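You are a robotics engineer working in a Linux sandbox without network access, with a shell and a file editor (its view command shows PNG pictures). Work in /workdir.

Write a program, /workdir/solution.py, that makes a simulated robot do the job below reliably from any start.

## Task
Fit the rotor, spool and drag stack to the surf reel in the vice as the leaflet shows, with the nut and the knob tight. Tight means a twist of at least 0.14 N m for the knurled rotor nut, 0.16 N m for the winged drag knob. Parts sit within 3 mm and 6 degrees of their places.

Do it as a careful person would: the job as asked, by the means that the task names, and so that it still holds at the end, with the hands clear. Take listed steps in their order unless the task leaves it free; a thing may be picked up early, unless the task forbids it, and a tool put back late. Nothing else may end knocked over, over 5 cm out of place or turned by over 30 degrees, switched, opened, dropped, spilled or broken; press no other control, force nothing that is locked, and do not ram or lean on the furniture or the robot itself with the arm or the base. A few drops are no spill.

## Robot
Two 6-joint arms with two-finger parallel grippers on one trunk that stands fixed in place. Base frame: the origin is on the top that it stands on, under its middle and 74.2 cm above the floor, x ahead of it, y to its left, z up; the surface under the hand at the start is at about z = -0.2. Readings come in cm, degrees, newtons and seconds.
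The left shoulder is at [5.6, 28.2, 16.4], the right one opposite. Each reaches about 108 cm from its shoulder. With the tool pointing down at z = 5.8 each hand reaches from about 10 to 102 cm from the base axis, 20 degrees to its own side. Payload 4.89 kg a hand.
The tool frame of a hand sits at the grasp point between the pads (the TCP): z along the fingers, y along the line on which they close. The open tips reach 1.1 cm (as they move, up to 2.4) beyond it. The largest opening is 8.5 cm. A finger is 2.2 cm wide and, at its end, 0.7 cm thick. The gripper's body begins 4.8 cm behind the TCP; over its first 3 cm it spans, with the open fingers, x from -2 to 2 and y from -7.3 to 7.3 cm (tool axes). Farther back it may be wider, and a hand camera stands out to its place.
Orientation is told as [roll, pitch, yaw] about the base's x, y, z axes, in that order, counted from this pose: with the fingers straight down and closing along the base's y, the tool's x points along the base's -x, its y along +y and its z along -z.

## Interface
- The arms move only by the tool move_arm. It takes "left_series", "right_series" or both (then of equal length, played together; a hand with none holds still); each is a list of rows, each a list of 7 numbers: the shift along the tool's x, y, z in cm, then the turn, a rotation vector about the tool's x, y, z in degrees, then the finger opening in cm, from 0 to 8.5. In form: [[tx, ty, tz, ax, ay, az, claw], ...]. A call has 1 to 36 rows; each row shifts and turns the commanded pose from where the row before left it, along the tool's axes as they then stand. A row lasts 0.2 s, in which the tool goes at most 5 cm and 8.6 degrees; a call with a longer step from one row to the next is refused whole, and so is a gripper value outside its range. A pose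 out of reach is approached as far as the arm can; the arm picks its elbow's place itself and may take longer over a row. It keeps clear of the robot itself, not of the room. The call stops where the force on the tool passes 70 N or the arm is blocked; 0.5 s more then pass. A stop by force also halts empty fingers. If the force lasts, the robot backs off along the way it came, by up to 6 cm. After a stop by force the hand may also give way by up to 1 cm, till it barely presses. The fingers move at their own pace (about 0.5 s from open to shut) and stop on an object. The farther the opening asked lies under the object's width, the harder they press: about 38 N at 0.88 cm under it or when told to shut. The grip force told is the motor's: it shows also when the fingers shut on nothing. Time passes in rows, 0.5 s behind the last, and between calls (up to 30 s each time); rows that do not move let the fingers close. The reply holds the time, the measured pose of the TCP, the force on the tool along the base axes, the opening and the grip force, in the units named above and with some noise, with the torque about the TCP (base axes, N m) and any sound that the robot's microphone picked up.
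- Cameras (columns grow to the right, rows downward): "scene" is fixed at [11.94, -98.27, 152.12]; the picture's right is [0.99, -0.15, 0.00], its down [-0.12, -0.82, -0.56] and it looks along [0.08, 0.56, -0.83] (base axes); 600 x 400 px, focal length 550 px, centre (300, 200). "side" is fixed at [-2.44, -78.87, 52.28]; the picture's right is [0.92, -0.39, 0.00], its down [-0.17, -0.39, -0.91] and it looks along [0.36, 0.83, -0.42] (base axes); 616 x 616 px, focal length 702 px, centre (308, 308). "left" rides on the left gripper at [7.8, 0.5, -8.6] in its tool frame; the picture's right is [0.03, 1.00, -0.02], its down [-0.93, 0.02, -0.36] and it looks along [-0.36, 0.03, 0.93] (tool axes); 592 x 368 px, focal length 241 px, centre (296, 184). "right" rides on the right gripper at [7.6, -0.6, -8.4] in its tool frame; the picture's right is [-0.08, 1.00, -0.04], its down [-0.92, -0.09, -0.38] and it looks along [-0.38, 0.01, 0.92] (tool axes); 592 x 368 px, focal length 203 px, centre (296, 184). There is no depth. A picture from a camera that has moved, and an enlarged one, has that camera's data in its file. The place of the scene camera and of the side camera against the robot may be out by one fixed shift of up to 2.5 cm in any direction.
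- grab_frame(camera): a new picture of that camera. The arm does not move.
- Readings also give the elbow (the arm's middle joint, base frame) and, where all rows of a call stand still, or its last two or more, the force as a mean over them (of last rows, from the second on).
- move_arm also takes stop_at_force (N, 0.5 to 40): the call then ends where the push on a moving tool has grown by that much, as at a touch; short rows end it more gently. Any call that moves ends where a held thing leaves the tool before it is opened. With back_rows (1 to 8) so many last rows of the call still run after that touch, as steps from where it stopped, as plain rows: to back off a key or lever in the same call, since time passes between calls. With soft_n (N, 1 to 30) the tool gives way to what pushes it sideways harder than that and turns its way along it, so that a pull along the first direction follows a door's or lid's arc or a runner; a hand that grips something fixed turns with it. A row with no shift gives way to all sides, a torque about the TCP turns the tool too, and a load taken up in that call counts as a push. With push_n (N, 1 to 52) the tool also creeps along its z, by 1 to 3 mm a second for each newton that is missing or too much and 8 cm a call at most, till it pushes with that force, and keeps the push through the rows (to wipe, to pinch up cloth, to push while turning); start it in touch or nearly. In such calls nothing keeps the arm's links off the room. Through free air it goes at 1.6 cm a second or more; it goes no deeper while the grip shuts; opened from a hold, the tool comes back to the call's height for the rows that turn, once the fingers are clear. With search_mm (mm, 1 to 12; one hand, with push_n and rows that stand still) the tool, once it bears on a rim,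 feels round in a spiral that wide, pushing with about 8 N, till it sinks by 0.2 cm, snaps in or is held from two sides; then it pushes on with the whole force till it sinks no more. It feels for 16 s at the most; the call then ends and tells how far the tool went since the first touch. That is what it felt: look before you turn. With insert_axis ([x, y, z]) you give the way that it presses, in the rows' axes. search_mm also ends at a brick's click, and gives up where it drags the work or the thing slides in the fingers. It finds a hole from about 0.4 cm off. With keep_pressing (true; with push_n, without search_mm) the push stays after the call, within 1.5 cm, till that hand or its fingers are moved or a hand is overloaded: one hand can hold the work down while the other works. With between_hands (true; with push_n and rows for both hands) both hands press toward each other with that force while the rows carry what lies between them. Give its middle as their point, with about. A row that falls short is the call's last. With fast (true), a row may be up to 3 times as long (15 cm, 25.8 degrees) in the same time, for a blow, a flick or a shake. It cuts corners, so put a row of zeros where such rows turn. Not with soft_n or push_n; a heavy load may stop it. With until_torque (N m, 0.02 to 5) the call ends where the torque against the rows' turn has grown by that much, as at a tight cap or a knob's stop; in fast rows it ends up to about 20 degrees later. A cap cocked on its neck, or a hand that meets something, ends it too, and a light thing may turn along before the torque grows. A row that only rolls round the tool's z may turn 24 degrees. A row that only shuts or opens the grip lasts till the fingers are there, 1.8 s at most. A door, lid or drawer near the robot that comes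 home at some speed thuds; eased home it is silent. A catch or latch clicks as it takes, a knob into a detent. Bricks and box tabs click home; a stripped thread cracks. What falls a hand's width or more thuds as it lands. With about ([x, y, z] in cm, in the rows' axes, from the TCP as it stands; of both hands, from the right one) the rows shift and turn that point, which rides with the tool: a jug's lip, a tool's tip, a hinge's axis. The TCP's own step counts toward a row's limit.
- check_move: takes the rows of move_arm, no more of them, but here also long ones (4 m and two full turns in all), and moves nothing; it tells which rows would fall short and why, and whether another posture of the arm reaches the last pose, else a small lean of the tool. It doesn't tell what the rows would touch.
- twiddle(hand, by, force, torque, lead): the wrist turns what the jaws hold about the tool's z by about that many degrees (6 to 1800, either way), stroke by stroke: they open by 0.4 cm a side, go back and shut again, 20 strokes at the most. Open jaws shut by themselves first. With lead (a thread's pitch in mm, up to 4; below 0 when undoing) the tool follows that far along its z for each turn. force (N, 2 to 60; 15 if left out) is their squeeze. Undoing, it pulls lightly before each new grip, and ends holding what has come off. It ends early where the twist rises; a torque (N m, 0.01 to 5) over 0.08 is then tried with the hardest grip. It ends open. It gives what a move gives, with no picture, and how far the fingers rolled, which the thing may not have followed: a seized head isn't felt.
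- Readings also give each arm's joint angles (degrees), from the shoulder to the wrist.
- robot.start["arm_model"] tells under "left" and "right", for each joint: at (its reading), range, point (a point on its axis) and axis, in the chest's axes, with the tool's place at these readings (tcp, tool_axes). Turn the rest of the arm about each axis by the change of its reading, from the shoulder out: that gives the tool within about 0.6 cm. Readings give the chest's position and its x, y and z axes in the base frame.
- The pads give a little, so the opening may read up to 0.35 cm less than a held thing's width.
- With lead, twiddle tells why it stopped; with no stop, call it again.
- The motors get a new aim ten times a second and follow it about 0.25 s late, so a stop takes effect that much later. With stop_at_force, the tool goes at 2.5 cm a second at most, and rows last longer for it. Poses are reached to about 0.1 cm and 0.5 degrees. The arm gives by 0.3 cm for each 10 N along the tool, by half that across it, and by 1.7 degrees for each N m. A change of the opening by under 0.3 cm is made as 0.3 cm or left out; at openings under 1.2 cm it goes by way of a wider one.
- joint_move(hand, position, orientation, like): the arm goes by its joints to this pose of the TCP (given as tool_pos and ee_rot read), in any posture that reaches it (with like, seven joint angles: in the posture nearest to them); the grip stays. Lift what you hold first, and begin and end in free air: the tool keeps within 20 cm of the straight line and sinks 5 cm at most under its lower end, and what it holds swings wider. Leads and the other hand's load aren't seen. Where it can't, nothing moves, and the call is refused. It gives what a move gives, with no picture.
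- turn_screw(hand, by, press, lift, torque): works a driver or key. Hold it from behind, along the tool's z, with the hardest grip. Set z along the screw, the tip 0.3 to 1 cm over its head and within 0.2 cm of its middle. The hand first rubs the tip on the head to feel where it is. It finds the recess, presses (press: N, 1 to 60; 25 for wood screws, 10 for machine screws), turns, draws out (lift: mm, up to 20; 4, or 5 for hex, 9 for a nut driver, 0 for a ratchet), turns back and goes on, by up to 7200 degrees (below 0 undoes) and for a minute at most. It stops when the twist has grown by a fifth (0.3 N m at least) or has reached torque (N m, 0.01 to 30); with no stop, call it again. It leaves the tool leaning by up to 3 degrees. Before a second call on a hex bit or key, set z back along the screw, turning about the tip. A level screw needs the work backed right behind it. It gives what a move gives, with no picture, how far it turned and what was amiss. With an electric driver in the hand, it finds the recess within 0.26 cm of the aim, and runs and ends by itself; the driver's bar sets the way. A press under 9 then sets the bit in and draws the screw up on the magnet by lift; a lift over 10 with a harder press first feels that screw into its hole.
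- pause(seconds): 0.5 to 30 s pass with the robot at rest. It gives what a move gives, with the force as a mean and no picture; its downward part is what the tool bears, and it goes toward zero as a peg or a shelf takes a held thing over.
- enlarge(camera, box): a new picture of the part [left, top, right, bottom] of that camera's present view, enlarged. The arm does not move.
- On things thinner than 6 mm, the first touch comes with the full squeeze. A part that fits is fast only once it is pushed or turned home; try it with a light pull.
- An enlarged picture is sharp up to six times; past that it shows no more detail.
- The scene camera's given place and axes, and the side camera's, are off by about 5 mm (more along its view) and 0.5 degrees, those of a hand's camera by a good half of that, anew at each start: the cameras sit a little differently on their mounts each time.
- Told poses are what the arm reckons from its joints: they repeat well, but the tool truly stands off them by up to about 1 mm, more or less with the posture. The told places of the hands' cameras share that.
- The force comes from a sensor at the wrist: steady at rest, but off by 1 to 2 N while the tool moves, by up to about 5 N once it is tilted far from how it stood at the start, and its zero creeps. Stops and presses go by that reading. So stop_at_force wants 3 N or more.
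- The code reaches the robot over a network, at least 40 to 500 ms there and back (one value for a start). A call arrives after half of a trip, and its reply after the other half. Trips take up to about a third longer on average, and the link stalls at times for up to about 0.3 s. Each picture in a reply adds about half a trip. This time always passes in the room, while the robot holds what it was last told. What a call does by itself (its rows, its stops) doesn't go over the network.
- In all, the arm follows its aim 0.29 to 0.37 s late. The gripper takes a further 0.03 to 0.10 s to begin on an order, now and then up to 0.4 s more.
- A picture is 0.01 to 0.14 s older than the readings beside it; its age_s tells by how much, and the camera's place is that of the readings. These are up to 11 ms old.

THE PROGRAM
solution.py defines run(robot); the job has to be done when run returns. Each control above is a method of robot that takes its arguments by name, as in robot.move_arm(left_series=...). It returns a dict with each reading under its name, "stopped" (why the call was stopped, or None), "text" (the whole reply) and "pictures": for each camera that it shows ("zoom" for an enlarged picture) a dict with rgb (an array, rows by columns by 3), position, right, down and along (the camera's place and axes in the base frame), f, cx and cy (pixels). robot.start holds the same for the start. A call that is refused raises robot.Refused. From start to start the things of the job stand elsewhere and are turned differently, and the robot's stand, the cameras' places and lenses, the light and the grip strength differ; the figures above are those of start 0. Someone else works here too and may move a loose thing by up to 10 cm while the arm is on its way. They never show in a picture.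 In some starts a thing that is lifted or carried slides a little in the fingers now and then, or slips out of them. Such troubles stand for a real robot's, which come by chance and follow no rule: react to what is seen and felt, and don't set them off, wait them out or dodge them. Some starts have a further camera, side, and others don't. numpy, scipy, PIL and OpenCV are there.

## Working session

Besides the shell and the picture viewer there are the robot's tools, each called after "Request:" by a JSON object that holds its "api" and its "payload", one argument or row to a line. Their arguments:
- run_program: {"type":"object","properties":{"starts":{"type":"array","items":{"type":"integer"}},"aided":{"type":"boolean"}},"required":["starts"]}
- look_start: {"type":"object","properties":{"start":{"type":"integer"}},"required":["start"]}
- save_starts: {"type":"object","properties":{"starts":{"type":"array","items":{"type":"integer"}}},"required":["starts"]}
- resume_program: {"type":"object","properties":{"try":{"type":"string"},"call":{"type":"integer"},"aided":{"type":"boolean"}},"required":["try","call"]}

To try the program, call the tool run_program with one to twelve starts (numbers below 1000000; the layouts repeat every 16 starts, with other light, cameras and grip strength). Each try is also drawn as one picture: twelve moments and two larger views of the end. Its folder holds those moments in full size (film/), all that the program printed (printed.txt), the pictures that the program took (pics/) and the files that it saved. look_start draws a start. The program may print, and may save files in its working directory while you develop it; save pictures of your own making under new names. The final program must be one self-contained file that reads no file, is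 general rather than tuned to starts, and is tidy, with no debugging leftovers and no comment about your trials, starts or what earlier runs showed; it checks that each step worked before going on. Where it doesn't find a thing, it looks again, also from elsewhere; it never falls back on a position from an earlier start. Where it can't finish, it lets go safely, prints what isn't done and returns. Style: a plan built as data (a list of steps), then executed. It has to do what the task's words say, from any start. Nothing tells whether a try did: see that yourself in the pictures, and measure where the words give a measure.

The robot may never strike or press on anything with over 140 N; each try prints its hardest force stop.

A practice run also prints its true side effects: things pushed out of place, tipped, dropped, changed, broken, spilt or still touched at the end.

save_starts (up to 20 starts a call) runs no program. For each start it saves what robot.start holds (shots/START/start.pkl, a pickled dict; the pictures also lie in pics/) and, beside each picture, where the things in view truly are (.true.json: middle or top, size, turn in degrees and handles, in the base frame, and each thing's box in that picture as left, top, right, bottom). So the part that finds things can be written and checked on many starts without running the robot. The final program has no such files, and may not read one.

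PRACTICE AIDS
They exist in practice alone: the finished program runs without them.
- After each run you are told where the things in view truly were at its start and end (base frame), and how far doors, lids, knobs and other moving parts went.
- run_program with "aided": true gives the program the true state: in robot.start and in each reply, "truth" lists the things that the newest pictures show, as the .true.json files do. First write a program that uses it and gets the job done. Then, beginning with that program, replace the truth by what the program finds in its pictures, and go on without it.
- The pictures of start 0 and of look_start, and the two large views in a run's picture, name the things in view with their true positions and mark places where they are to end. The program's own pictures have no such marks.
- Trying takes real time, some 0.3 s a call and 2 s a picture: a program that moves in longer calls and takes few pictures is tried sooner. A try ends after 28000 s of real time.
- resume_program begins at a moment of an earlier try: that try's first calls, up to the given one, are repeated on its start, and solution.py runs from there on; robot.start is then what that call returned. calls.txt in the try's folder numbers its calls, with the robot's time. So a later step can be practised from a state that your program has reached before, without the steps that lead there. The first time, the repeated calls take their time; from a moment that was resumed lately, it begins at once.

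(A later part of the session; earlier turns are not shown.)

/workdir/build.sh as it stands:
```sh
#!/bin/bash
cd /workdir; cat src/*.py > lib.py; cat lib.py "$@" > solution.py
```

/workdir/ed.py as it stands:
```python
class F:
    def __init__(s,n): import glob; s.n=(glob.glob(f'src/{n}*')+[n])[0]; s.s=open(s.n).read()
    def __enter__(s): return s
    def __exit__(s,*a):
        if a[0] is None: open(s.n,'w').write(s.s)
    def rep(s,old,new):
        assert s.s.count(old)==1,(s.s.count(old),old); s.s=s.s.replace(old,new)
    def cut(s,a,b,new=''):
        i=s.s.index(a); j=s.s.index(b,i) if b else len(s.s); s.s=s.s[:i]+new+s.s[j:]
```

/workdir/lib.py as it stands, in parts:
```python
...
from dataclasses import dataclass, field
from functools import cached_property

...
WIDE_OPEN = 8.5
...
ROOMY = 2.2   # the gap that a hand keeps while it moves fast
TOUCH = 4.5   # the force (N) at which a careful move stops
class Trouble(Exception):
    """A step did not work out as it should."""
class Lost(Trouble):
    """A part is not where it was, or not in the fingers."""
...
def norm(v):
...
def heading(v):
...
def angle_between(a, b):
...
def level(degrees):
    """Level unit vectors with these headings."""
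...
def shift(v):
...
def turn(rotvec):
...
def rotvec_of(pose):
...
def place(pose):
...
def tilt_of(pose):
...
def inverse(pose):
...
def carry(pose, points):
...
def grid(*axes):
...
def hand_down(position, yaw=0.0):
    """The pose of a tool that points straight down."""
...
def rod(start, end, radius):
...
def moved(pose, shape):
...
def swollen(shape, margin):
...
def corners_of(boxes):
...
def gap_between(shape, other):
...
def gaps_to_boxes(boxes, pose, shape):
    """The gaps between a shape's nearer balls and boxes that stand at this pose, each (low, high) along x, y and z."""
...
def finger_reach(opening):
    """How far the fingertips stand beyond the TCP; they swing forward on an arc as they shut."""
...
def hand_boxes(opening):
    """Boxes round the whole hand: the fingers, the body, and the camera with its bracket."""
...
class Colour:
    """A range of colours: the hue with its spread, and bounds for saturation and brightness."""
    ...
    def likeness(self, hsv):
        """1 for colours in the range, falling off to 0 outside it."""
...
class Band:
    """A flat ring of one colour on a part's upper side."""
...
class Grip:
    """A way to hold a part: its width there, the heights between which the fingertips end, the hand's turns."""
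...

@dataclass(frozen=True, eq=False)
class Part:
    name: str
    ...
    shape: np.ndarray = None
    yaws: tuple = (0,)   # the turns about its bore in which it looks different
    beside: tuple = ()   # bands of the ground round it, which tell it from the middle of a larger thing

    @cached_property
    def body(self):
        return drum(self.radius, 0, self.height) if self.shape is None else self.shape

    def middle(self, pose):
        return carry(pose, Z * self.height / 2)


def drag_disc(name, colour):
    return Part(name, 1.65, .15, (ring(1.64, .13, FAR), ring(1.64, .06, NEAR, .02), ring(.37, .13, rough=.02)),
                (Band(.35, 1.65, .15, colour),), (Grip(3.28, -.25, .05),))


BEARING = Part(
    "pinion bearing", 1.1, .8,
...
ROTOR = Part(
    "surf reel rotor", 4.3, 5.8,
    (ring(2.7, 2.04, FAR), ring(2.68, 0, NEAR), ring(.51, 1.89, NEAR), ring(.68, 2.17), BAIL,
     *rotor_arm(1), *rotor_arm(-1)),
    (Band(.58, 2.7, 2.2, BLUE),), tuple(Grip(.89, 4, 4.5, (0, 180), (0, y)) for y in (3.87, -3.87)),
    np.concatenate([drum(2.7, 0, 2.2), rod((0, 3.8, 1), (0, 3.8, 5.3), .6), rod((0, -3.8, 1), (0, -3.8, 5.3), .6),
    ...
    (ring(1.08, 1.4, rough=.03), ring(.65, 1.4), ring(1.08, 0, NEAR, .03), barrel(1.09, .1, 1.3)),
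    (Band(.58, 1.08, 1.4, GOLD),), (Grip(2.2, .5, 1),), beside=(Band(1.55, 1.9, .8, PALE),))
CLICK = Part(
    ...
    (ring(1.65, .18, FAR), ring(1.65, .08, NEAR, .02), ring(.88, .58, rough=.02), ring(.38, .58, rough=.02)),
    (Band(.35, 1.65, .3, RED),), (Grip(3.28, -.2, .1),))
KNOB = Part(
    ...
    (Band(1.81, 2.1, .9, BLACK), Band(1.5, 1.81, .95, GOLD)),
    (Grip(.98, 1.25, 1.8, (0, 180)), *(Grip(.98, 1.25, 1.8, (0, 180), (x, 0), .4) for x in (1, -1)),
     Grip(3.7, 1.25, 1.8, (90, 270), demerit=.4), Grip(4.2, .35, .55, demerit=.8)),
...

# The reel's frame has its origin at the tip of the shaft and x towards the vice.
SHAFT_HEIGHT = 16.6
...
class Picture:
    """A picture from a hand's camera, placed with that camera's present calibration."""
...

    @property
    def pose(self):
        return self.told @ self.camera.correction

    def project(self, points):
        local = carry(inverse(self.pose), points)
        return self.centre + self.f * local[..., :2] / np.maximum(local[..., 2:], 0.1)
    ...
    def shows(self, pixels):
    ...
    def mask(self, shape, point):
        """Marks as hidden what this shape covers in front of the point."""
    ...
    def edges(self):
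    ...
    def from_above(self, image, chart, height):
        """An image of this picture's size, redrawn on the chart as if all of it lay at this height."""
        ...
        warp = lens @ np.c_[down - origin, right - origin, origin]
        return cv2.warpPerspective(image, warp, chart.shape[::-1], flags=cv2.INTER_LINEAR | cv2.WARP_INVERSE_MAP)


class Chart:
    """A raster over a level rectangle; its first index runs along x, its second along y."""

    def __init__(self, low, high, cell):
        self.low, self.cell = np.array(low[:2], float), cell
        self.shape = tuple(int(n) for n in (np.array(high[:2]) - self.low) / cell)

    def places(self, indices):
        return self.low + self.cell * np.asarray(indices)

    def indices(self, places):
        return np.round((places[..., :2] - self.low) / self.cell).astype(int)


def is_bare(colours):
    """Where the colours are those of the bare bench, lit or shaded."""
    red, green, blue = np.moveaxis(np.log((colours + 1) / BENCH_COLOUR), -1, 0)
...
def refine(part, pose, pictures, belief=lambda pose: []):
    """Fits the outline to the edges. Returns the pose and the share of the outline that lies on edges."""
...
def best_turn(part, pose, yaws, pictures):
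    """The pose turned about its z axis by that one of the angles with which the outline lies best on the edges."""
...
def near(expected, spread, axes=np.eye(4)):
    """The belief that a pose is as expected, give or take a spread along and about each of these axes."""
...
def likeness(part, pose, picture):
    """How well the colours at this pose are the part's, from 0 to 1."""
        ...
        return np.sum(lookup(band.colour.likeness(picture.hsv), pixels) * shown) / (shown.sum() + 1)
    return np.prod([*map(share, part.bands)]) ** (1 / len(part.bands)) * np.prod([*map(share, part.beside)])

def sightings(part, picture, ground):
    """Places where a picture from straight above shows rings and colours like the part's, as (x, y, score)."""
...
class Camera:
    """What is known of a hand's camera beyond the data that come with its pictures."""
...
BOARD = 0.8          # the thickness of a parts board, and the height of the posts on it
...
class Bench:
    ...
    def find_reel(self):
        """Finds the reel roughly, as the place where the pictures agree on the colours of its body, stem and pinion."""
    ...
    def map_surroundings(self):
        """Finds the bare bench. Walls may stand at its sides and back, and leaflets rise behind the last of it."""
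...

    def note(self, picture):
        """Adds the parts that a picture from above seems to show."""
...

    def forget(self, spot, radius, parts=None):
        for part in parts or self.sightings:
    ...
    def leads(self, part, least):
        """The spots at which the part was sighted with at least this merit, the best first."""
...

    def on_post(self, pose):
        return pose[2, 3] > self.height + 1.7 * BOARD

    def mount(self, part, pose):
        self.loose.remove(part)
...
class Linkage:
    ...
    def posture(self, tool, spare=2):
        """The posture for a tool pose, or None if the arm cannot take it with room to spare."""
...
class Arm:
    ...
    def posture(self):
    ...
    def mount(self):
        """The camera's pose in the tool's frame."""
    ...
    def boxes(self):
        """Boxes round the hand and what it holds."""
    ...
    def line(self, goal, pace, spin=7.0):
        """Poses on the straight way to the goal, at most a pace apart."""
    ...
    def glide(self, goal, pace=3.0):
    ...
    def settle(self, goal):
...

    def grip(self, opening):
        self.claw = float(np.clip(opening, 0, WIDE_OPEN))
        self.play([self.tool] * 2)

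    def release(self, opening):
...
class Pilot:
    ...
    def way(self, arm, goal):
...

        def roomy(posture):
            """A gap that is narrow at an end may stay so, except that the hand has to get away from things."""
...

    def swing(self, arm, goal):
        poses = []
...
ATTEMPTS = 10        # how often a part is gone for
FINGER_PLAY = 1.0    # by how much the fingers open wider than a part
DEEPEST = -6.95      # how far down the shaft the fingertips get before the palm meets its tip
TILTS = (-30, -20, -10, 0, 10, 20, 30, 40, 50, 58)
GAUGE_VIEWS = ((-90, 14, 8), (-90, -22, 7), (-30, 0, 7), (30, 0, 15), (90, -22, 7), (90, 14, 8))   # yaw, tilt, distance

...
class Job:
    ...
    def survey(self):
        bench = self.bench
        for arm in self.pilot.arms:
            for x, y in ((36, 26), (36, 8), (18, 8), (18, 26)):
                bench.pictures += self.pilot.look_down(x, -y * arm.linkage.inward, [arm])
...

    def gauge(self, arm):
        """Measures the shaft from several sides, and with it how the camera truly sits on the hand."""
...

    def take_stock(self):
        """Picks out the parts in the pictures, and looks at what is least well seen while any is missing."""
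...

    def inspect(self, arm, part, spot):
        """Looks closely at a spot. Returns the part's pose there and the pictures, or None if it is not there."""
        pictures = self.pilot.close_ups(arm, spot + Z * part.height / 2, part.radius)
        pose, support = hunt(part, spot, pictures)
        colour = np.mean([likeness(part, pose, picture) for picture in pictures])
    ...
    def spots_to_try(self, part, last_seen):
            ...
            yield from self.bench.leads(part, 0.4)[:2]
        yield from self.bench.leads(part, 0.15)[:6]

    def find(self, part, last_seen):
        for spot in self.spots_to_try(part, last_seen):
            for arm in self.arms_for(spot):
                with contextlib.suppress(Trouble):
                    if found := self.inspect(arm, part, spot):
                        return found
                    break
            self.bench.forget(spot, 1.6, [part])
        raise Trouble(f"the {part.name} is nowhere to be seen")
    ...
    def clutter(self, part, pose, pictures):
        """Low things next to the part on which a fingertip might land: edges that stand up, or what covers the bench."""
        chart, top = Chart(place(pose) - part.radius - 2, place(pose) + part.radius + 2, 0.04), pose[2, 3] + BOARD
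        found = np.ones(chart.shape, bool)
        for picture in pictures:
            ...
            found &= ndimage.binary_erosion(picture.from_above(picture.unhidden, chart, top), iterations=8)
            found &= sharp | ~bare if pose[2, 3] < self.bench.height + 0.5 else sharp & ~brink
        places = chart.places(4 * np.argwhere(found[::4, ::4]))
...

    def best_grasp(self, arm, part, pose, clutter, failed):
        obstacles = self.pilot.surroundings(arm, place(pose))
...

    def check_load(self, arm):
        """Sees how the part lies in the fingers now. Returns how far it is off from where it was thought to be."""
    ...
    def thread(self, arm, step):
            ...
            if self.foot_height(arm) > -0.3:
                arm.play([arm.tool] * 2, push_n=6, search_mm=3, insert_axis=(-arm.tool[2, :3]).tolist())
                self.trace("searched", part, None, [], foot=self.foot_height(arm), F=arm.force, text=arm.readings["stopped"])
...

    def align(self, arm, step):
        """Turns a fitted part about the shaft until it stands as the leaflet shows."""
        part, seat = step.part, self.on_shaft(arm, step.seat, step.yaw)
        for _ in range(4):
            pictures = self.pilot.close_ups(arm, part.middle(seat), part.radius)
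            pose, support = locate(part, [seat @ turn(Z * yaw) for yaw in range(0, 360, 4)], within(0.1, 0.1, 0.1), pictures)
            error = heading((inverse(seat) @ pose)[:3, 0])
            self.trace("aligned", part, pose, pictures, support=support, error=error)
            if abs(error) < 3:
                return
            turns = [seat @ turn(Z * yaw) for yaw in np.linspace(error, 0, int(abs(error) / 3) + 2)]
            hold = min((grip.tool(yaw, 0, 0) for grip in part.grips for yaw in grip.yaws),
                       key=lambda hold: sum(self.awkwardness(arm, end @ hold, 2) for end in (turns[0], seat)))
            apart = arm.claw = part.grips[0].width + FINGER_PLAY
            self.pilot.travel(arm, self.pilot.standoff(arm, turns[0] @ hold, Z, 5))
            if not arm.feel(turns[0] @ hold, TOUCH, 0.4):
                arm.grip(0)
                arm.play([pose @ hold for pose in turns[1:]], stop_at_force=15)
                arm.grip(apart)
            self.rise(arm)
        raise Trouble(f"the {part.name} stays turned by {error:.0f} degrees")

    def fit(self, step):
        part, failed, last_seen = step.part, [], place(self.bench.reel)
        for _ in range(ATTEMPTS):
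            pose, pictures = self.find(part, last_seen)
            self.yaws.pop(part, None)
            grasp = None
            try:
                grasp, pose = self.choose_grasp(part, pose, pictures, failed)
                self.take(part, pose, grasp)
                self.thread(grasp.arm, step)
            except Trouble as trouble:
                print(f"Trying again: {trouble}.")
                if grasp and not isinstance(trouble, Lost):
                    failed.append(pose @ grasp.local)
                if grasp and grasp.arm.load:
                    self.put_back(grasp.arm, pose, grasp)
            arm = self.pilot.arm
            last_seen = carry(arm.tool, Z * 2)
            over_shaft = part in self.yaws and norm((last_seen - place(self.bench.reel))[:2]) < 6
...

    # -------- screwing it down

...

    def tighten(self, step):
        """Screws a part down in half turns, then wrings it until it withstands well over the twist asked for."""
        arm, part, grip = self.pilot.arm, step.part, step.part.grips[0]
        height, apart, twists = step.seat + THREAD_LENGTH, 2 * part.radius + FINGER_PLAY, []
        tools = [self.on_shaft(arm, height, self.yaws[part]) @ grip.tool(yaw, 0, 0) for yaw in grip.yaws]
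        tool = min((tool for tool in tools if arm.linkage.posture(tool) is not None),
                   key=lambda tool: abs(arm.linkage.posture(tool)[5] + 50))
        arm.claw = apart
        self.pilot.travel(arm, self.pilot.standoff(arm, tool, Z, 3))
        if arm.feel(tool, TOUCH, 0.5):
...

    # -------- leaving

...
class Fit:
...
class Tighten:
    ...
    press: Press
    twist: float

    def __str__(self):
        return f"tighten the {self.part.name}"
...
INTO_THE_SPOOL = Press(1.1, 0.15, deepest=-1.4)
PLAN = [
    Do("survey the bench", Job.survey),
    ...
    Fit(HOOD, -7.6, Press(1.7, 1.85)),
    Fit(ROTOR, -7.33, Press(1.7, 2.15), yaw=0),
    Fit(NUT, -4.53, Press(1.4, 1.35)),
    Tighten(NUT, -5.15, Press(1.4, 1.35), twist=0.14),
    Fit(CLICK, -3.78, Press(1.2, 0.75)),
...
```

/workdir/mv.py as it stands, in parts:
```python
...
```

```bash
cd /workdir && python pr.py 022_start32 "Done: fit the clutch hood" "stroke" | cut -c1-800; python mv.py 022_start32 156 173 | cut -c1-130; python pr.py 022_start40 "Done: fit the surf reel rotor" | head -5 | cut -c1-700; python mv.py 022_start40 240 338 | awk 'NR<12 || NR>78' | cut -c1-170
```

```text
Done: fit the clutch hood. |26:inspect@137 s0.85 c0.95 foot=0.72 |27:grasp@137 cost=0.03 side=right tilt=0.0 |28:hover@144 s0.8 c0.99 d=[ 0.02 -0. -0.01] |29:gripped@146 w=0.88 F=[-0.5 -0.4 1.6] g=30.5 |30:held@151 s0.58 c0.99 d=[0.08 0.07 0.06] r=[-1.12 0.34 0.82] |31:slid@151 s0.85 c0.99 d=[0.07 0.22 0.1 ] r=[-2.75 -0.07 0.96] |32:held@153 s0.84 c0.99 d=[-0.01 0.03 0.01] r=[-0.5 0.14 -0.14] |33:down@157 hit=False foot=-0.83 F=[ 0.5 0. -0.2] |34:down@158 foot=-7.34 F=[-0.1 -1. 1.4] |35:pressed@163 excess=-0.08 F=[ 0.2 -0.2 1.2] |36:aligned@168 s0.7 error=0.44
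Done: fit the surf reel rotor. |37:inspect@172 s0.91 c0.99 foot=0.05 |38:grasp@172 cost=1.49 side=right tilt=58.0
STOP 173 stopped in row 12 (right hand): the force on the tool passed its limit [25.22 3.65 1.2 ]
Trying again: the right hand did not get there: stopped in row 12 (right hand): the force on the tool passed its limit at 119 N (the readings are from after the stop); th |39:inspect@180 s0.98 c0.99 foot=0.01 |40:grasp@180 cost=2.36 side=right tilt=30.0 |41:hover@186 s0.98 c0.99 d=[ 0. -0.01 0. ] |42:gripped@188 w=2.2 F=[ 0.3 0.5 -0.1] g=30.8 |43:held@193 s0.98 c0.99 d=[0.04 0.01 0.02] r=[-0.4 -0.09 0.05] |44:down@197 hit=False foot=-0.81 F=[-0.6 -0.4 -0.3] |45:down@198 foot=-4.61 F=[ 0.3 -0.5 -0.9] |46:pressed@203 excess=-0.06 F=[ 0.2 -0.7 0.4]
Done: fit the knurled rotor nut.
[47 c211 t441]
156 r move  [28.27  3.58 22.72] [ 0.01 -0.06 -1.  ] F [0.8, -0.7, -0.9] M [0.1, 0.1, 0.0] w 0.88 J [50.1, 3.6, 0.0, 103.6, 105.2, 
157 r move {'stop_at_force': 4.5} [28.28  3.5  21.36] [ 0.01 -0.07 -1.  ] F [0.5, 0.0, -0.2] M [0.02, 0.09, 0.02] w 0.88 J [50.0, 
158 r move {'stop_at_force': 4.5} [28.3   3.56 14.85] [ 0.01 -0.07 -1.  ] F [-0.1, -1.0, 1.4] M [0.16, -0.02, 0.03] w 0.88 J [50.1
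159 r move  [28.31  3.56 14.84] [ 0.01 -0.07 -1.  ] F [-0.2, -1.1, 1.1] M [0.17, -0.02, 0.03] w 1.85 J [50.1, 8.2, 0.0, 110.8, 116
160 r move  [28.29  3.54 19.93] [ 0.   -0.06 -1.  ] F [0.7, -0.7, -0.6] M [0.07, 0.1, 0.0] w 1.85 J [49.8, 5.0, 0.0, 106.2, 108.7,
161 r move  [28.77 -0.33 20.8 ] [ 0.01 -0.   -1.  ] F [0.1, 0.0, 0.4] M [-0.01, 0.03, 0.01] w 1.85 J [45.1, -1.5, 0.0, 112.3, 111.
162 r move {'stop_at_force': 4.5} [28.8  -0.33 13.62] [-0.  0. -1.] F [0.3, -1.3, 0.6] M [0.18, 0.03, 0.01] w 1.85 J [44.9, 3.4, 0
163 r move {'stop_at_force': 10} [28.76 -0.28 13.09] [-0.  0. -1.] F [0.2, -0.2, 1.2] M [0.0, 0.0, 0.01] w 1.68 J [45.0, 3.8, 0.0,
164 r move  [28.68 -0.38 20.81] [-0.  0. -1.] F [0.3, -0.6, -0.7] M [0.07, 0.04, 0.0] w 1.68 J [44.9, -1.7, 0.0, 112.4, 110.8, 89.
165 r move  [29.38 -0.28 30.43] [-0.03 -0.01 -1.  ] F [-0.2, 0.0, 0.7] M [-0.01, -0.04, 0.0] w 8.52 J [44.0, -3.5, 0.0, 99.3, 94.3
167 r move  [26.58  2.44 30.08] [ 0.11 -0.14 -0.98] F [-0.2, -0.3, -0.8] M [0.02, -0.04, 0.01] w 8.52 J [54.3, 0.5, 0.0, 96.1, 93.
169 r move  [24.9  -6.75 19.62] [ 0.1   0.1  -0.99] F [1.1, 0.1, -0.5] M [-0.01, 0.13, 0.04] w 8.52 J [41.6, -16.4, 0.0, 128.9, 12
171 r move  [22.4   0.52 18.54] [ 0.23 -0.27 -0.93] F [0.4, -0.5, -0.3] M [0.01, 0.06, 0.03] w 8.52 J [62.1, 3.9, 0.0, 110.5, 106.
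173 r move  [25.22  3.65  1.2 ] [ 0.48  0.16 -0.86] F [0.6, 3.4, 4.6] M [-0.36, 0.33, 0.1] w 4.64 J [61.4, 24.8, 0.0, 135.4, 183.3

Done: fit the surf reel rotor. |47:inspect@229 s0.97 c0.99 foot=0.01 |48:grasp@229 cost=1.19 side=right tilt=40.0 |49:hover@235 s0.97 c0.99 d=[ 0. -0.03 0.02] |50:gripped@237 w=2.16 F=[-1.1 1. -0.5] g=38.8 |51:held@242 s0.92 c0.99 d=[ 0.01 0.04 -0.02] r=[-0.93 0.72 1.64] |52:down@246 hit=False foot=-0.76 F=[-1.2 0.6 -0.6] |53:down@247 foot=-4.58 F=[-0.5 0.9 -0.4] |54:pressed@252 excess=-0.12 F=[-0.1 0.2 2.3]
Done: fit the knurled rotor nut. |stroke@257 0.04 0.02 0.03 0.03 0.03 0.03 0.03 0.04 0.04 0.03 0.04 0.04 -0.12! |twist@343 0.15 0.2 0.19 0.24
Traceback (most recent call last):
File "solution.py", line 1726, in run
240 r move  [27.72  0.56 21.7 ] [ 0.64  0.07 -0.76] F [-1.3, 0.5, -0.9] M [0.0, -0.25, -0.06] w 2.16 J [62.4, -2.5, 0.0, 128.2, 151.1, 122.2, -131.8]
241 r move  [27.7   0.66 19.75] [ 0.64  0.06 -0.77] F [-1.0, 0.6, -0.9] M [-0.01, -0.19, -0.05] w 2.16 J [62.5, -0.2, 0.0, 129.3, 153.6, 122.3, -131.2]
243 r move  [27.72  0.66 19.25] [ 0.63  0.08 -0.78] F [-1.1, 1.1, -0.5] M [-0.05, -0.2, -0.1] w 2.16 J [61.9, -0.1, 0.0, 130.0, 155.2, 121.0, -133.9]
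244 r move  [27.78  0.75 19.18] [ 0.63  0.09 -0.77] F [-1.2, 0.0, -1.0] M [0.06, -0.25, 0.0] w 2.16 J [61.6, -0.1, 0.0, 130.4, 156.3, 120.4, -134.5]
245 r move  [27.77  0.65 19.18] [ 0.63  0.08 -0.78] F [-0.9, 0.4, -1.1] M [0.03, -0.21, -0.02] w 2.16 J [61.8, 0.0, 0.0, 130.1, 155.4, 120.9, -134.0]
246 r move {'stop_at_force': 4.5} [27.78  0.65 17.96] [ 0.63  0.08 -0.78] F [-1.2, 0.6, -0.6] M [-0.01, -0.21, -0.05] w 2.16 J [61.8, 1.4, 0.0, 131.1, 157.7, 120.9, -134.
247 r move {'stop_at_force': 4.5} [27.73  0.64 14.14] [ 0.63  0.09 -0.77] F [-0.5, 0.9, -0.4] M [-0.01, -0.22, -0.07] w 2.16 J [61.6, 6.3, 0.0, 134.0, 166.4, 120.5, -134.
248 r move  [27.73  0.64 14.14] [ 0.63  0.09 -0.77] F [-1.2, 1.0, -0.5] M [-0.05, -0.24, -0.08] w 3.16 J [61.6, 6.3, 0.0, 134.0, 166.4, 120.4, -134.5]
249 r move  [27.73  0.68 21.57] [ 0.63  0.09 -0.77] F [-0.7, 0.7, -1.0] M [-0.01, -0.23, -0.05] w 3.16 J [61.7, -2.8, 0.0, 128.6, 151.8, 120.5, -134.5]
250 r move  [28.96  0.85 21.11] [ 0.   -0.01 -1.  ] F [-0.4, 0.0, 0.4] M [0.01, -0.09, 0.02] w 1.36 J [46.0, 0.2, 0.0, 110.1, 110.0, 90.3, -85.1]
251 r move {'stop_at_force': 4.5} [28.96  0.89 15.86] [ 0.  0. -1.] F [-0.4, 0.1, 0.7] M [0.01, -0.08, 0.02] w 1.36 J [45.8, 3.1, 0.0, 115.5, 118.7, 89.9, -85.3]
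319 r move  [28.88  0.83 13.97] [-0. -0. -1.] F [-0.1, -0.7, 0.5] M [0.1, -0.04, 0.0] w 3.16 J [45.8, 4.6, 0.0, 117.0, 121.2, 89.9, -90.2]
320 r move  [28.99  0.82 13.97] [-0. -0. -1.] F [-0.4, -0.8, 0.6] M [0.13, -0.09, 0.0] w 3.16 J [45.7, 4.7, 0.0, 116.9, 121.2, 89.9, -90.2]
321 r move  [28.97  0.8  14.08] [ 0.    0.01 -1.  ] F [-0.2, -0.8, 0.6] M [0.12, -0.05, 0.01] w 3.16 J [45.7, 4.3, 0.0, 117.4, 122.0, 90.0, -90.2]
322 r move  [28.95  0.81 14.  ] [ 0. -0. -1.] F [-0.2, -0.6, 0.6] M [0.11, -0.05, 0.01] w 3.16 J [46.0, 4.5, 0.0, 117.1, 121.6, 90.3, -89.9]
323 r move  [28.96  0.81 14.  ] [ 0. -0. -1.] F [-0.1, 0.4, 0.5] M [0.05, -0.08, 0.0] w 2.16 J [46.0, 4.5, 0.0, 117.1, 121.7, 90.3, -89.9]
324 r move {'until_torque': 0.12, 'push_n': 3} [28.96  0.81 13.95] [-0. -0. -1.] F [0.2, -0.8, 3.1] M [0.04, 0.06, 0.04] w 2.16 J [45.8, 4.5, 0.0, 117.1, 121.6, 90.0, 90.
325 r move  [28.93  0.82 13.87] [ 0.  0. -1.] F [0.0, -0.2, 0.8] M [0.04, -0.02, 0.02] w 3.16 J [45.8, 4.6, 0.0, 117.2, 121.8, 90.0, 89.7]
326 r move  [28.94  0.83 13.87] [-0. -0. -1.] F [0.4, 0.3, 0.8] M [-0.04, 0.05, 0.01] w 3.16 J [45.7, 4.6, 0.0, 117.2, 121.7, 89.9, -90.3]
327 r move  [28.96  0.84 13.98] [-0. -0. -1.] F [0.4, 0.0, 0.8] M [0.02, 0.04, 0.02] w 3.16 J [45.8, 4.5, 0.0, 117.1, 121.6, 89.9, -90.2]
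328 r move  [28.95  0.83 13.98] [ 0.01  0.   -1.  ] F [0.0, 0.2, 0.7] M [0.0, -0.02, 0.02] w 3.16 J [45.9, 4.5, 0.0, 117.3, 122.0, 90.2, -90.0]
329 r move  [28.96  0.84 13.98] [-0. -0. -1.] F [0.4, -0.1, 0.9] M [0.02, 0.04, -0.01] w 3.16 J [45.7, 4.6, 0.0, 117.1, 121.6, 89.9, -90.7]
330 r move  [28.97  0.8  14.  ] [-0.  0. -1.] F [1.0, 2.1, 0.3] M [0.12, 0.0, -0.01] w 2.16 J [45.7, 4.5, 0.0, 117.2, 121.7, 89.8, -90.8]
331 r move {'until_torque': 0.12, 'push_n': 3} [28.94  0.84 13.94] [-0. -0. -1.] F [-1.2, -0.2, 3.5] M [0.13, -0.11, 0.04] w 2.16 J [45.9, 4.6, 0.0, 117.1, 121.6, 90.0, 9
332 r move  [28.93  0.74 13.82] [-0. -0. -1.] F [-0.1, -0.3, 0.8] M [0.06, -0.04, 0.0] w 3.16 J [45.8, 4.6, 0.0, 117.3, 121.7, 90.1, 90.6]
333 r move  [28.95  0.83 13.84] [-0. -0. -1.] F [-0.7, -0.3, 0.9] M [0.05, -0.13, 0.01] w 3.16 J [45.8, 4.7, 0.0, 117.1, 121.7, 90.1, -89.7]
334 r move  [28.93  0.82 13.97] [-0. -0. -1.] F [-0.4, -0.4, 0.4] M [0.06, -0.08, 0.0] w 3.16 J [45.8, 4.6, 0.0, 117.1, 121.5, 90.1, -89.6]
335 r move  [28.93  0.81 13.96] [-0.    0.01 -1.  ] F [-0.2, -0.9, 0.3] M [0.13, -0.05, 0.01] w 3.16 J [45.6, 4.4, 0.0, 117.4, 122.0, 89.7, -89.8]
336 r move  [28.94  0.81 13.86] [-0. -0. -1.] F [-0.2, -0.3, 0.5] M [0.04, -0.06, 0.01] w 3.16 J [45.8, 4.7, 0.0, 117.2, 121.7, 90.1, -89.6]
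337 r move  [28.93  0.82 13.87] [-0. -0. -1.] F [-0.3, -0.3, 1.1] M [0.06, -0.08, 0.02] w 2.16 J [45.8, 4.7, 0.0, 117.2, 121.7, 90.0, -89.6]
338 r move {'until_torque': 0.12, 'push_n': 3} [28.94  0.81 13.85] [-0. -0. -1.] F [-0.1, -0.5, 0.8] M [0.09, -0.03, -0.12] w 2.16 J [45.8, 4.7, 0.0, 117.2, 121.7, 90.0, 
```

```bash
cd /workdir && python - <<'E'
from ed import F
with F('b2') as f:
    f.rep('''@dataclass(frozen=True, eq=False)
class Part:''','''class Pinch(Grip):
    """A hold on a thin part that lies flat, where only the low corners of slanting pads get down beside it."""

    def tool(self, yaw, tilt, floor):
        if not 30 <= abs(tilt) <= 40:
            return None
        return hand_down(Z * self.low, yaw) @ turn(Y * tilt) @ shift([np.sign(tilt), 0, -finger_reach(self.width)])


class Dab(Grip):
    """Shut fingertips set on top of a part, to drag it out of a place where they cannot get round it."""

    def tool(self, yaw, tilt, floor):
        return hand_down([*self.aside, self.low], yaw) @ turn(Y * tilt) @ shift([np.sign(tilt), 0, -finger_reach(0)])


@dataclass(frozen=True, eq=False)
class Part:''')
    f.rep("    beside: tuple = ()   # bands of the ground round it, which tell it from the middle of a larger thing","    telltales: tuple = ()   # further bands on it or round it, which tell it from things of like look")
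    f.rep("    yaws: tuple = (0,)   # the","    yaws: tuple = (0,)      # the")
    f.rep("beside=(Band(1.55","telltales=(Band(1.55")
    f.rep('''    def middle(self, pose):''','''    @cached_property
    def dabs(self):
        """The dabs as far off its middle as they may be without tipping it."""
        asides = 0.75 * (self.radius - 0.65 * self.height) * level(np.arange(0, 360, 90))[:, :2]
        return tuple(Dab(0, self.height, self.height, aside=aside, demerit=3.3) for aside in asides)

    def middle(self, pose):''')
    f.rep("(Grip(3.28, -.25, .05),))","(Grip(3.28, -.25, .05), RIM_PINCH))")
    f.rep("(Grip(3.28, -.2, .1),))","(Grip(3.28, -.2, .05), RIM_PINCH))")
    f.rep('''BEARING = Part(''','''RIM_PINCH = Pinch(3.28, .1, .1, demerit=2)
BEARING = Part(''')
    f.cut("    (Grip(.98, 1.25, 1.8, (0, 180)), *(","# The reel's frame",'''    (*(Grip(.98, 1.25, 1.8, (0, 180), (x, 0), .4 * x * x) for x in (0, 1, -1, 1.6, -1.6)),
     Grip(3.7, 1.25, 1.8, (90, 270), demerit=.4), Grip(4.2, .35, .55, demerit=.8)),
    yaws=tuple(range(0, 180, 10)), telltales=(Band(.5, 1.3, .95, Colour(saturation=(0, .3))),))

''')
with F('c') as f:
    f.rep("part.beside","part.telltales")
    f.rep('''cv2.WARP_INVERSE_MAP)
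''','''cv2.WARP_INVERSE_MAP)

    def levelled(self, target, reach):
        """The ground round the target as a camera in the same place would show it looking straight down."""
        chart, eye = Chart(target - reach, target + reach, 0.1), place(self.pose)
        cy, cx = (eye[:2] - chart.low) / chart.cell + 0.5
        raw = dict(rgb=self.from_above(self.rgb, chart, target[2]), f=(eye[2] - target[2]) / chart.cell, cx=cx, cy=cy,
                   right=Y, down=X, along=-Z, position=eye)
        return Picture(raw, Camera(), self.tool, self.opening)
''')
    f.cut("    def indices(self, places):","\ndef is_bare")
    f.rep("np.asarray(indices)\n\n\ndef is_bare","np.asarray(indices)\n\n\ndef is_bare")
with F('d') as f:
    f.rep('''    def forget(self''','''    def expect(self, part, spot):
        self.sightings[part] = np.concatenate([self.sightings[part], [[*spot[:2], 0.8]]])

    def forget(self''')
    f.cut("    def on_post(","    def mount(",'''    def ground_under(self, part, pose):
        """The height of the bench or board on which the part lies, or on which its post stands."""
        lowest = pose[2, 3] - part.edges[0].points[0, 0] * np.sin(np.radians(tilt_of(pose)))
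        return lowest - BOARD * (lowest > self.height + 1.6 * BOARD)

''')
with F('e') as f:
    f.rep('''    def grip(self, opening):
        self.claw = float(np.clip(opening, 0, WIDE_OPEN))
        self.play([self.tool] * 2)
''','''    def bear(self, poses, force, **options):
        """Moves through the poses while pushing straight down with this force."""
        return self.play(poses, push_n=force, insert_axis=(-self.tool[2, :3]).tolist(), **options)

    def grip(self, opening):
        self.claw = float(np.clip(opening, 0, WIDE_OPEN))
        self.play([self.tool] * 2)
''')
with F('f') as f:
    f.cut("        def roomy(posture):","    def swing(",'''        def roomy(posture, margin):
            """A gap that is narrow at an end may stay so, except that the hand has to get away from things."""
            allowed = np.min([gaps + (np.arange(6) < 2) * 0.15 * length([posture, end]) for end, gaps in ends], axis=0)
            return np.all(self.gaps(arm, posture, boxes, obstacles) >= np.minimum(allowed, margin))

        def detours(posture, far):
            tool = arm.linkage.tool(posture)
            steps = [Z * 0, Z * 7, -7 * tool[:3, 2], Z * 15, -15 * tool[:3, 2], Z * 26]
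            steps += [Z * rise + 0.7 * rise * level(side) for rise in far for side in range(0, 360, 60)]
            return [tuple(p) for step in steps if (p := arm.linkage.posture(shift(step) @ tool, spare=0)) is not None]

        def length(stops):
            return norm(np.diff([place(arm.linkage.tool(stop)) for stop in stops], axis=0)).sum()

        @cache
        def clear(a, b, margin):
            count = int(max(length([a, b]) / 2.5, np.abs(np.subtract(a, b)).max() / 8)) + 2
            return all(roomy(posture, margin) for posture in np.linspace(a, b, count)[1:])

        for margin, far in ((ROOMY, ()), (ROOMY, (10, 18)), (ROOMY / 2, (10, 18))):
            ways = [(tuple(start), a, b, tuple(goal)) for a in detours(start, far) for b in detours(goal, far)]
            for stops in sorted(ways, key=length):
                if all(clear(*stops[first:first + 2], margin) for first in (0, 2, 1)):
                    return np.array(stops)
        raise Trouble(f"the {arm.side} arm has no clear way")

''')
with F('a') as f: f.rep("import cached_property","import cache, cached_property")
with F('g') as f:
    f.rep('''GAUGE_VIEWS = ''','''SURVEY_ROUNDS = (((36, 26), (36, 8), (18, 8), (18, 26)), ((27, 17), (44, 12), (27, 0)))   # ahead, to the arm's own side
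GAUGE_VIEWS = ''')
    f.cut("        bench = self.bench\n        for arm in self.pilot.arms:\n            for x, y","    def gauge(",'''        for spots in SURVEY_ROUNDS:
            for arm, (x, y) in itertools.product(self.pilot.arms, spots):
                self.bench.pictures += self.pilot.look_down(x, -y * arm.linkage.inward, [arm])
            if self.bench.pictures and self.bench.find_reel():
                self.bench.map_surroundings()
                return
        raise Trouble("the reel is not to be seen")

''')
    f.rep('''    def take_stock(self):''','''    def peer_at(self, spot):
        """Looks from the side at a place that the reel hides from above."""
        for arm in self.arms_for(spot):
            with contextlib.suppress(Trouble):
                self.bench.note(self.pilot.close_up(arm, spot, 3, []).levelled(spot, 7))
                return

    def take_stock(self):''')
    f.rep('''        yield from self.bench.leads(part, 0.15)[:6]''','''        for spot in carry(self.bench.reel, grid([-3, 1, 5], [-3, 3], [-SHAFT_HEIGHT]).reshape(-1, 3)):
            self.peer_at(spot)
            yield from [lead for lead in self.bench.leads(part, 0.2) if norm(lead - spot) < 7][:1]
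        yield from self.bench.leads(part, 0.15)[:6]''')
    f.cut("        chart, top = Chart(","        found = np.ones",'''        chart = Chart(place(pose) - part.radius - 2, place(pose) + part.radius + 2, 0.04)
        top = self.bench.ground_under(part, pose) + BOARD
''')
    f.rep("if pose[2, 3] < self.bench.height + 0.5 else","if top < self.bench.height + BOARD + 0.5 else")
    f.cut("    def best_grasp(","    def check_load(",'''    def grasps(self, arm, part, pose, failed):
        """All ways to lay hold of the part, rated without regard to what is round it."""
        floor = self.bench.ground_under(part, pose) + 0.15 - pose[2, 3]
        for grip in part.grips + part.dabs:
            plays = [0] if isinstance(grip, Dab) else [FINGER_PLAY, FINGER_PLAY / 2]
            for yaw, tilt, play in itertools.product(grip.yaws, TILTS, plays):
                if (local := grip.tool(yaw, tilt, floor)) is not None:
                    changes = [inverse(old) @ pose @ local for old in failed]
                    repeats = sum(min(abs(change[1, 1]), change[2, 2]) > 0.85 and norm(place(change)) < 3 for change in changes)
                    effort = norm(rotvec_of(inverse(arm.tool) @ pose @ local)) / 1500
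                    cost = grip.demerit + max(tilt / 45, -tilt / 15) + 0.6 * (FINGER_PLAY - play) + effort + 3 * repeats
                    yield Grasp(cost, arm, grip, local, grip.width + play)

    def best_grasp(self, arm, step, pose, clutter, failed):
        obstacles, ground = self.pilot.surroundings(arm, place(pose)), self.bench.ground_under(step.part, pose)
        best = Grasp(HOPELESS, arm, None, None, 0)
        for grasp in sorted(self.grasps(arm, step.part, pose, failed), key=lambda grasp: grasp.cost):
            if grasp.cost >= best.cost:
                break
            tool = pose @ grasp.local
            stations = [tool @ shift(-Z * 8)]
            if step.yaw is not None:
                stations += [self.on_shaft(arm, height, step.yaw) @ grasp.local for height in (3, step.seat)]
            if any(arm.linkage.posture(station, spare=5) is None for station in stations):
                continue
            swept = hand_boxes(grasp.opening)
            swept[:, 2, 0] -= 8
            lowest = carry(tool, corners_of(swept))[..., 2].min(1) - ground
            room = min(self.pilot.room(arm, tool, swept, obstacles, low=True), lowest[4:].min())
            in_the_way = np.sum(np.clip(1 - gaps_to_boxes(swept[:2], tool, clutter) / 0.6, 0, 1))
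            grasp.cost += crowding(room) + min(in_the_way / 25, 1.5) + 10 * max(0.05 - lowest[:2].min(), 0)
            best = min(best, grasp, key=lambda grasp: grasp.cost)
        return best

    def choose_grasp(self, step, pose, pictures, failed):
        """The best grasp of either arm. If it is the other arm's, that one takes its own look at the part if it can."""
        clutter = self.clutter(step.part, pose, pictures)
        grasp = min((self.best_grasp(arm, step, pose, clutter, failed) for arm in self.tips),
                    key=lambda grasp: grasp.cost + self.bother(grasp.arm, place(pose)))
        if grasp.arm is not self.pilot.arm and (found := self.inspect([grasp.arm], step.part, place(pose))):
            pose = found[0]
            grasp = self.best_grasp(grasp.arm, step, pose, clutter, failed)
        if grasp.cost >= HOPELESS:
            raise Trouble(f"neither hand can get at the {step.part.name}")
        self.trace("grasp", step.part, pose, pictures, cost=grasp.cost, side=grasp.arm.side, tilt=angle_between(-Z, grasp.local[:3, 2]), kind=type(grasp.grip).__name__, _clutter=clutter, _local=grasp.local)
        return grasp, pose

    def back_out(self, arm):
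        arm.glide(self.pilot.standoff(arm, arm.tool, -arm.tool[:3, 2], 3), 2)

    def approach(self, part, pose, grasp):
        """Brings the fingers slowly into place, with a last look at the part on the way."""
        arm, tool = grasp.arm, pose @ grasp.local
        hover = tool @ shift(-Z * (part.height - grasp.grip.low + 0.9))
        arm.claw = grasp.opening
        self.pilot.travel(arm, self.pilot.standoff(arm, hover, -tool[:3, 2], 5))
        try:
            if arm.feel(hover, TOUCH, 0.45):
                raise Trouble(f"the hand met something on its way to the {part.name}")
            arm.settle(hover)
            picture = arm.look_at(part.middle(pose), 1.15 * part.radius + 0.8)
            picture.mask(self.pilot.surroundings(arm, place(pose)), part.middle(pose))
            now, support = refine(part, pose, [picture], near(pose, [0.04] * 3 + [0.5] * 3, pose))
            self.trace("hover", part, now, [picture], support=support, colour=likeness(part, now, picture), d=place(now) - place(pose))
            if support < 0.3 and picture.shows(picture.project(carry(pose, part.edges[0].points))).mean() > 0.2:
                raise Lost(f"the {part.name} has been moved")
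            arm.feel(tool, TOUCH, 0.3)
            if norm(place(arm.tool) - place(tool)) > 0.25:
                raise Trouble(f"the fingers met something beside the {part.name}")
        except Trouble:
            self.back_out(arm)
            raise

    def bear_down(self, arm, force):
        arm.feel(shift(-Z * 0.8) @ arm.tool, TOUCH, 0.1)
        arm.bear([arm.tool] * 6, force)

    def take(self, part, pose, grasp):
        arm, grip = grasp.arm, grasp.grip
        if isinstance(grip, Pinch):
            self.bear_down(arm, 6)
            arm.claw = grip.width - 0.28
            arm.bear([arm.tool] * 3, 6)
        else:
            arm.grip(0)
        self.trace("gripped", part, pose, [], w=arm.opening, F=arm.force)
        if abs(arm.opening - grip.width) > 0.35 or arm.squeeze < 3:
            arm.grip(max(arm.opening + 0.4, grasp.opening))
            self.back_out(arm)
            raise Trouble(f"the fingers did not shut squarely on the {part.name}")
        arm.load = part, inverse(arm.tool) @ pose
        self.bench.forget(place(pose), part.radius + 0.7)
        on_a_peg = pose[2, 3] > self.bench.height + 1.6 * BOARD
        arm.glide(shift((1.2 if on_a_peg else 0.4) * pose[:3, 2]) @ arm.tool, 0.4)
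        self.back_out(arm)

    def drag_clear(self, arm, part, pose):
        """Drags the part under the fingertips to where there is more room round it. Returns its new pose."""
        obstacles = self.pilot.surroundings(arm, place(pose))
        column = moved(shift(place(pose)), rod(Z * 0.5, Z * 10, 0.5))

        def demerit(way):
            steps = [shift(way * share) for share in (0.25, 0.5, 0.75, 1)]
            scraping = min(min(gap_between(moved(step @ pose, part.body), obstacles),
                               self.pilot.room(arm, step @ arm.tool, arm.boxes(), obstacles, low=True)) for step in steps)
            elbow_room = gap_between(swollen(moved(steps[-1], column), part.radius), obstacles)
            return 10 * max(0.3 - scraping, 0) - elbow_room + 2 * self.bench.covered(place(pose) + way, part.radius)

        way, start = min(4 * level(np.arange(0, 360, 15)), key=demerit), place(arm.tool)
        self.bear_down(arm, 4)
        arm.bear(arm.line(shift(way) @ arm.tool, 0.3), 4, stop_at_force=10)
        self.trace("dragged", part, None, [], way=way, went=place(arm.tool) - start, F=arm.force)
        pose = shift((place(arm.tool) - start) * [1, 1, 0]) @ pose
        self.back_out(arm)
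        return pose

''')
    f.cut("    def inspect(","        pose, support = hunt",'''    def inspect(self, arms, part, spot):
        """Looks closely at a spot, with the first of the arms that can. Returns the part's pose and the pictures, or None."""
        for arm in arms:
            with contextlib.suppress(Trouble):
                pictures = self.pilot.close_ups(arm, spot + Z * part.height / 2, part.radius)
                break
        else:
            return None
''')
    f.cut("            for arm in self.arms_for(spot):\n                with contextlib.suppress(Trouble):\n                    if found","            self.bench.forget(spot, 1.6",'''            if found := self.inspect(self.arms_for(spot), part, spot):
                return found
''')
    f.rep("arm.play([arm.tool] * 2, push_n=6, search_mm=3, insert_axis=(-arm.tool[2, :3]).tolist())","arm.bear([arm.tool] * 2, 6, search_mm=3)")
    f.rep("FINGER_PLAY = 1.0 ","HOPELESS = 30.0      # the cost at which a grasp is not worth trying\nFINGER_PLAY = 1.0 ")
    f.cut("    def align(","    # -------- screwing",'''    def align(self, arm, step):
        """Turns a fitted part about the shaft until it stands as the leaflet shows. Tells whether it had to."""
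        part, seat = step.part, self.on_shaft(arm, step.seat, step.yaw)
        for attempt in range(5):
            pictures = self.pilot.close_ups(arm, part.middle(seat), part.radius)
            pose, support = refine(part, best_turn(part, seat, range(360), pictures), pictures)
            error = heading((inverse(seat) @ pose)[:3, 0])
            self.trace("aligned", part, pose, pictures, support=support, error=error)
            if abs(error) < 3:
                return attempt > 0
            turns = [seat @ turn(Z * yaw) for yaw in np.linspace(error, 0, int(abs(error) / 3) + 2)]
            hold = min((grip.tool(yaw, 0, 0) for grip in part.grips for yaw in grip.yaws),
                       key=lambda hold: sum(self.awkwardness(arm, end @ hold, 2) for end in (turns[0], seat)))
            apart = arm.claw = part.grips[0].width + FINGER_PLAY
            self.pilot.travel(arm, self.pilot.standoff(arm, turns[0] @ hold, Z, 5))
            if not arm.feel(turns[0] @ hold, TOUCH, 0.4):
                arm.grip(0)
                arm.play([pose @ hold for pose in turns[1:]], stop_at_force=12)
                self.trace("turned", part, None, [], F=arm.force, M=arm.moment, w=arm.opening, stopped=arm.readings["stopped"])
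                arm.grip(apart)
            self.rise(arm)
        raise Trouble(f"the {part.name} stays turned by {error:.0f} degrees")

    def bring(self, step, pose, pictures, failed):
        """One try at getting the part from this pose onto the shaft. Tells whether it left the fingers near the shaft."""
        part, grasp, lifted = step.part, None, False
        try:
            grasp, pose = self.choose_grasp(step, pose, pictures, failed)
            self.bench.forget(place(pose), 1.6, [part])
            self.approach(part, pose, grasp)
            if isinstance(grasp.grip, Dab):
                failed.append(pose @ grasp.local)
                self.bench.expect(part, place(self.drag_clear(grasp.arm, part, pose)))
                return False
            self.take(part, pose, grasp)
            lifted = True
            self.thread(grasp.arm, step)
            return True
        except Lost as loss:
            print(f"Looking again: {loss}.")
            return lifted and norm((place(grasp.arm.tool) - place(self.bench.reel))[:2]) < 8
        except Trouble as trouble:
            print(f"Trying again: {trouble}.")
            if grasp:
                failed.append(pose @ grasp.local)
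                if grasp.arm.load:
                    self.put_back(grasp.arm, pose, grasp)
                elif lifted:
                    return True
            self.bench.expect(part, place(pose))
            return False

    def fit(self, step):
        part, failed, last_seen = step.part, [], place(self.bench.reel)
        for _ in range(ATTEMPTS):
            at_the_shaft = self.bring(step, *self.find(part, last_seen), failed)
            arm = self.pilot.arm
            last_seen = carry(arm.tool, Z * 2)
            if at_the_shaft and self.is_home(arm, step):
                if step.yaw is not None:
                    self.align(arm, step)
                self.bench.mount(part, self.on_shaft(arm, step.seat, self.yaws[part]))
                return
            self.look_down(last_seen)
        raise Trouble(f"the {part.name} could not be brought to the shaft")

''')
    f.cut("    def tighten(self, step):","        tools = [self.on_shaft(arm, height, self.yaws",'''    def screw_down(self, arm, step, height):
        """Screws a part down from this height in half turns, then wrings it until it withstands well over the twist asked for."""
        part, grip = step.part, step.part.grips[0]
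        apart, twists = 2 * part.radius + FINGER_PLAY, []
''')
    f.rep('''    # -------- leaving''','''    def tighten(self, step):
        """Tightens a part. If it has dragged along the one under it, that is set right and the twist is tried again."""
        for height in (step.seat + THREAD_LENGTH, step.seat, step.seat, step.seat):
            self.screw_down(self.pilot.arm, step, height)
            if step.over is None or not self.align(self.pilot.arm, step.over):
                return
        raise Trouble(f"the {step.part.name} keeps turning the {step.over.part.name}")

    # -------- leaving''')
with F('h') as f:
    f.rep("    twist: float\n","    twist: float\n    over: Fit = None   # the step that fitted the part under it, if that one has to keep its turn\n")
    f.rep("PLAN = [","FIT_ROTOR = Fit(ROTOR, -7.33, Press(1.7, 2.15), yaw=0)\nPLAN = [")
    f.rep("    Fit(ROTOR, -7.33, Press(1.7, 2.15), yaw=0),","    FIT_ROTOR,")
    f.rep("twist=0.14)","twist=0.14, over=FIT_ROTOR)")
with F('e') as f:
    f.rep('''    @property
    def force(self):''','''    @property
    def squeeze(self):
        return self.readings[self.side + "_grasp_force"]

    @property
    def force(self):''')
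with F('d') as f:
    f.rep('''    def note(self, picture):''','''    def covered(self, spot, radius):
        """The share of the bench round this spot on which something lay at the survey."""
        cells = self.chart.places(grid(*map(np.arange, self.chart.shape)))
        return 1 - self.bare[norm(cells - spot[:2]) < radius + 0.5].mean()

    def note(self, picture):''')
E
./build.sh; grep -n "indices\|on_post" lib.py; cat t19.py
```

```text
517:    def places(self, indices):
518:        return self.low + self.cell * np.asarray(indices)
from off import *
import time
ims=[]
for s in sys.argv[1:]:
    L=load(f'019_start{s}');j=job_of(L);print('start',s,end=': ')
    for e in L['log']:
        if e['tag']!='inspect':continue
        part=PARTS[e['part']];t=e['truth'][0]
        pose,sup=hunt(part,np.r_[place(e['pose'])[:2]+.3,L['height']+.8],e['pictures']) if part is ROTOR else refine(part,e['pose'],e['pictures'])
        if abs(tilt_of(pose)-t['tilt'])>3 or sup<.75: print('FIT',part.name,round(tilt_of(pose),1),t['tilt'],round(sup,2),end=' | ')
        if part.radius*np.radians(tilt_of(pose))<.2: pose=shift(part.middle(pose)-Z*part.height/2)@turn(Z*heading(pose[:3,0]))
        cl=j.clutter(part,pose,e['pictures'])
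        g=min((j.best_grasp(a,part,pose,cl,[]) for a in j.tips),key=lambda g:g.cost)
        if g.cost>.8:
            tool=pose@g.local;sw=hand_boxes(g.opening);sw[:,2,0]-=8
            room=j.pilot.room(g.arm,tool,sw,j.pilot.surroundings(g.arm,place(pose)),True)
            txt=f"{s} {part.name[-6:]} c{g.cost:.1f} t{angle_between(-Z,g.local[:3,2]):.0f} room{room:.1f}";print(txt,end=' | ')
            p=e['pictures'][0];im=bright(p)
            for u in p.project(cl[:,:3]): cv2.circle(im,u.astype(int).tolist(),2,(0,0,255),-1)
            wire(im,p,finger_boxes(g.opening)[:2],tool);cv2.putText(im,txt,(4,24),0,.8,(255,0,0),2);ims.append(im)
        j.bench.forget(place(pose),part.radius+.7);j.bench.loose.remove(part)
        st=[q for q in PLAN if isinstance(q,Fit) and q.part is part][0];j.bench.fitted.append(moved(L['reel']@shift(Z*st.seat),part.body))
    print()
mont(ims,5,w=350)
```

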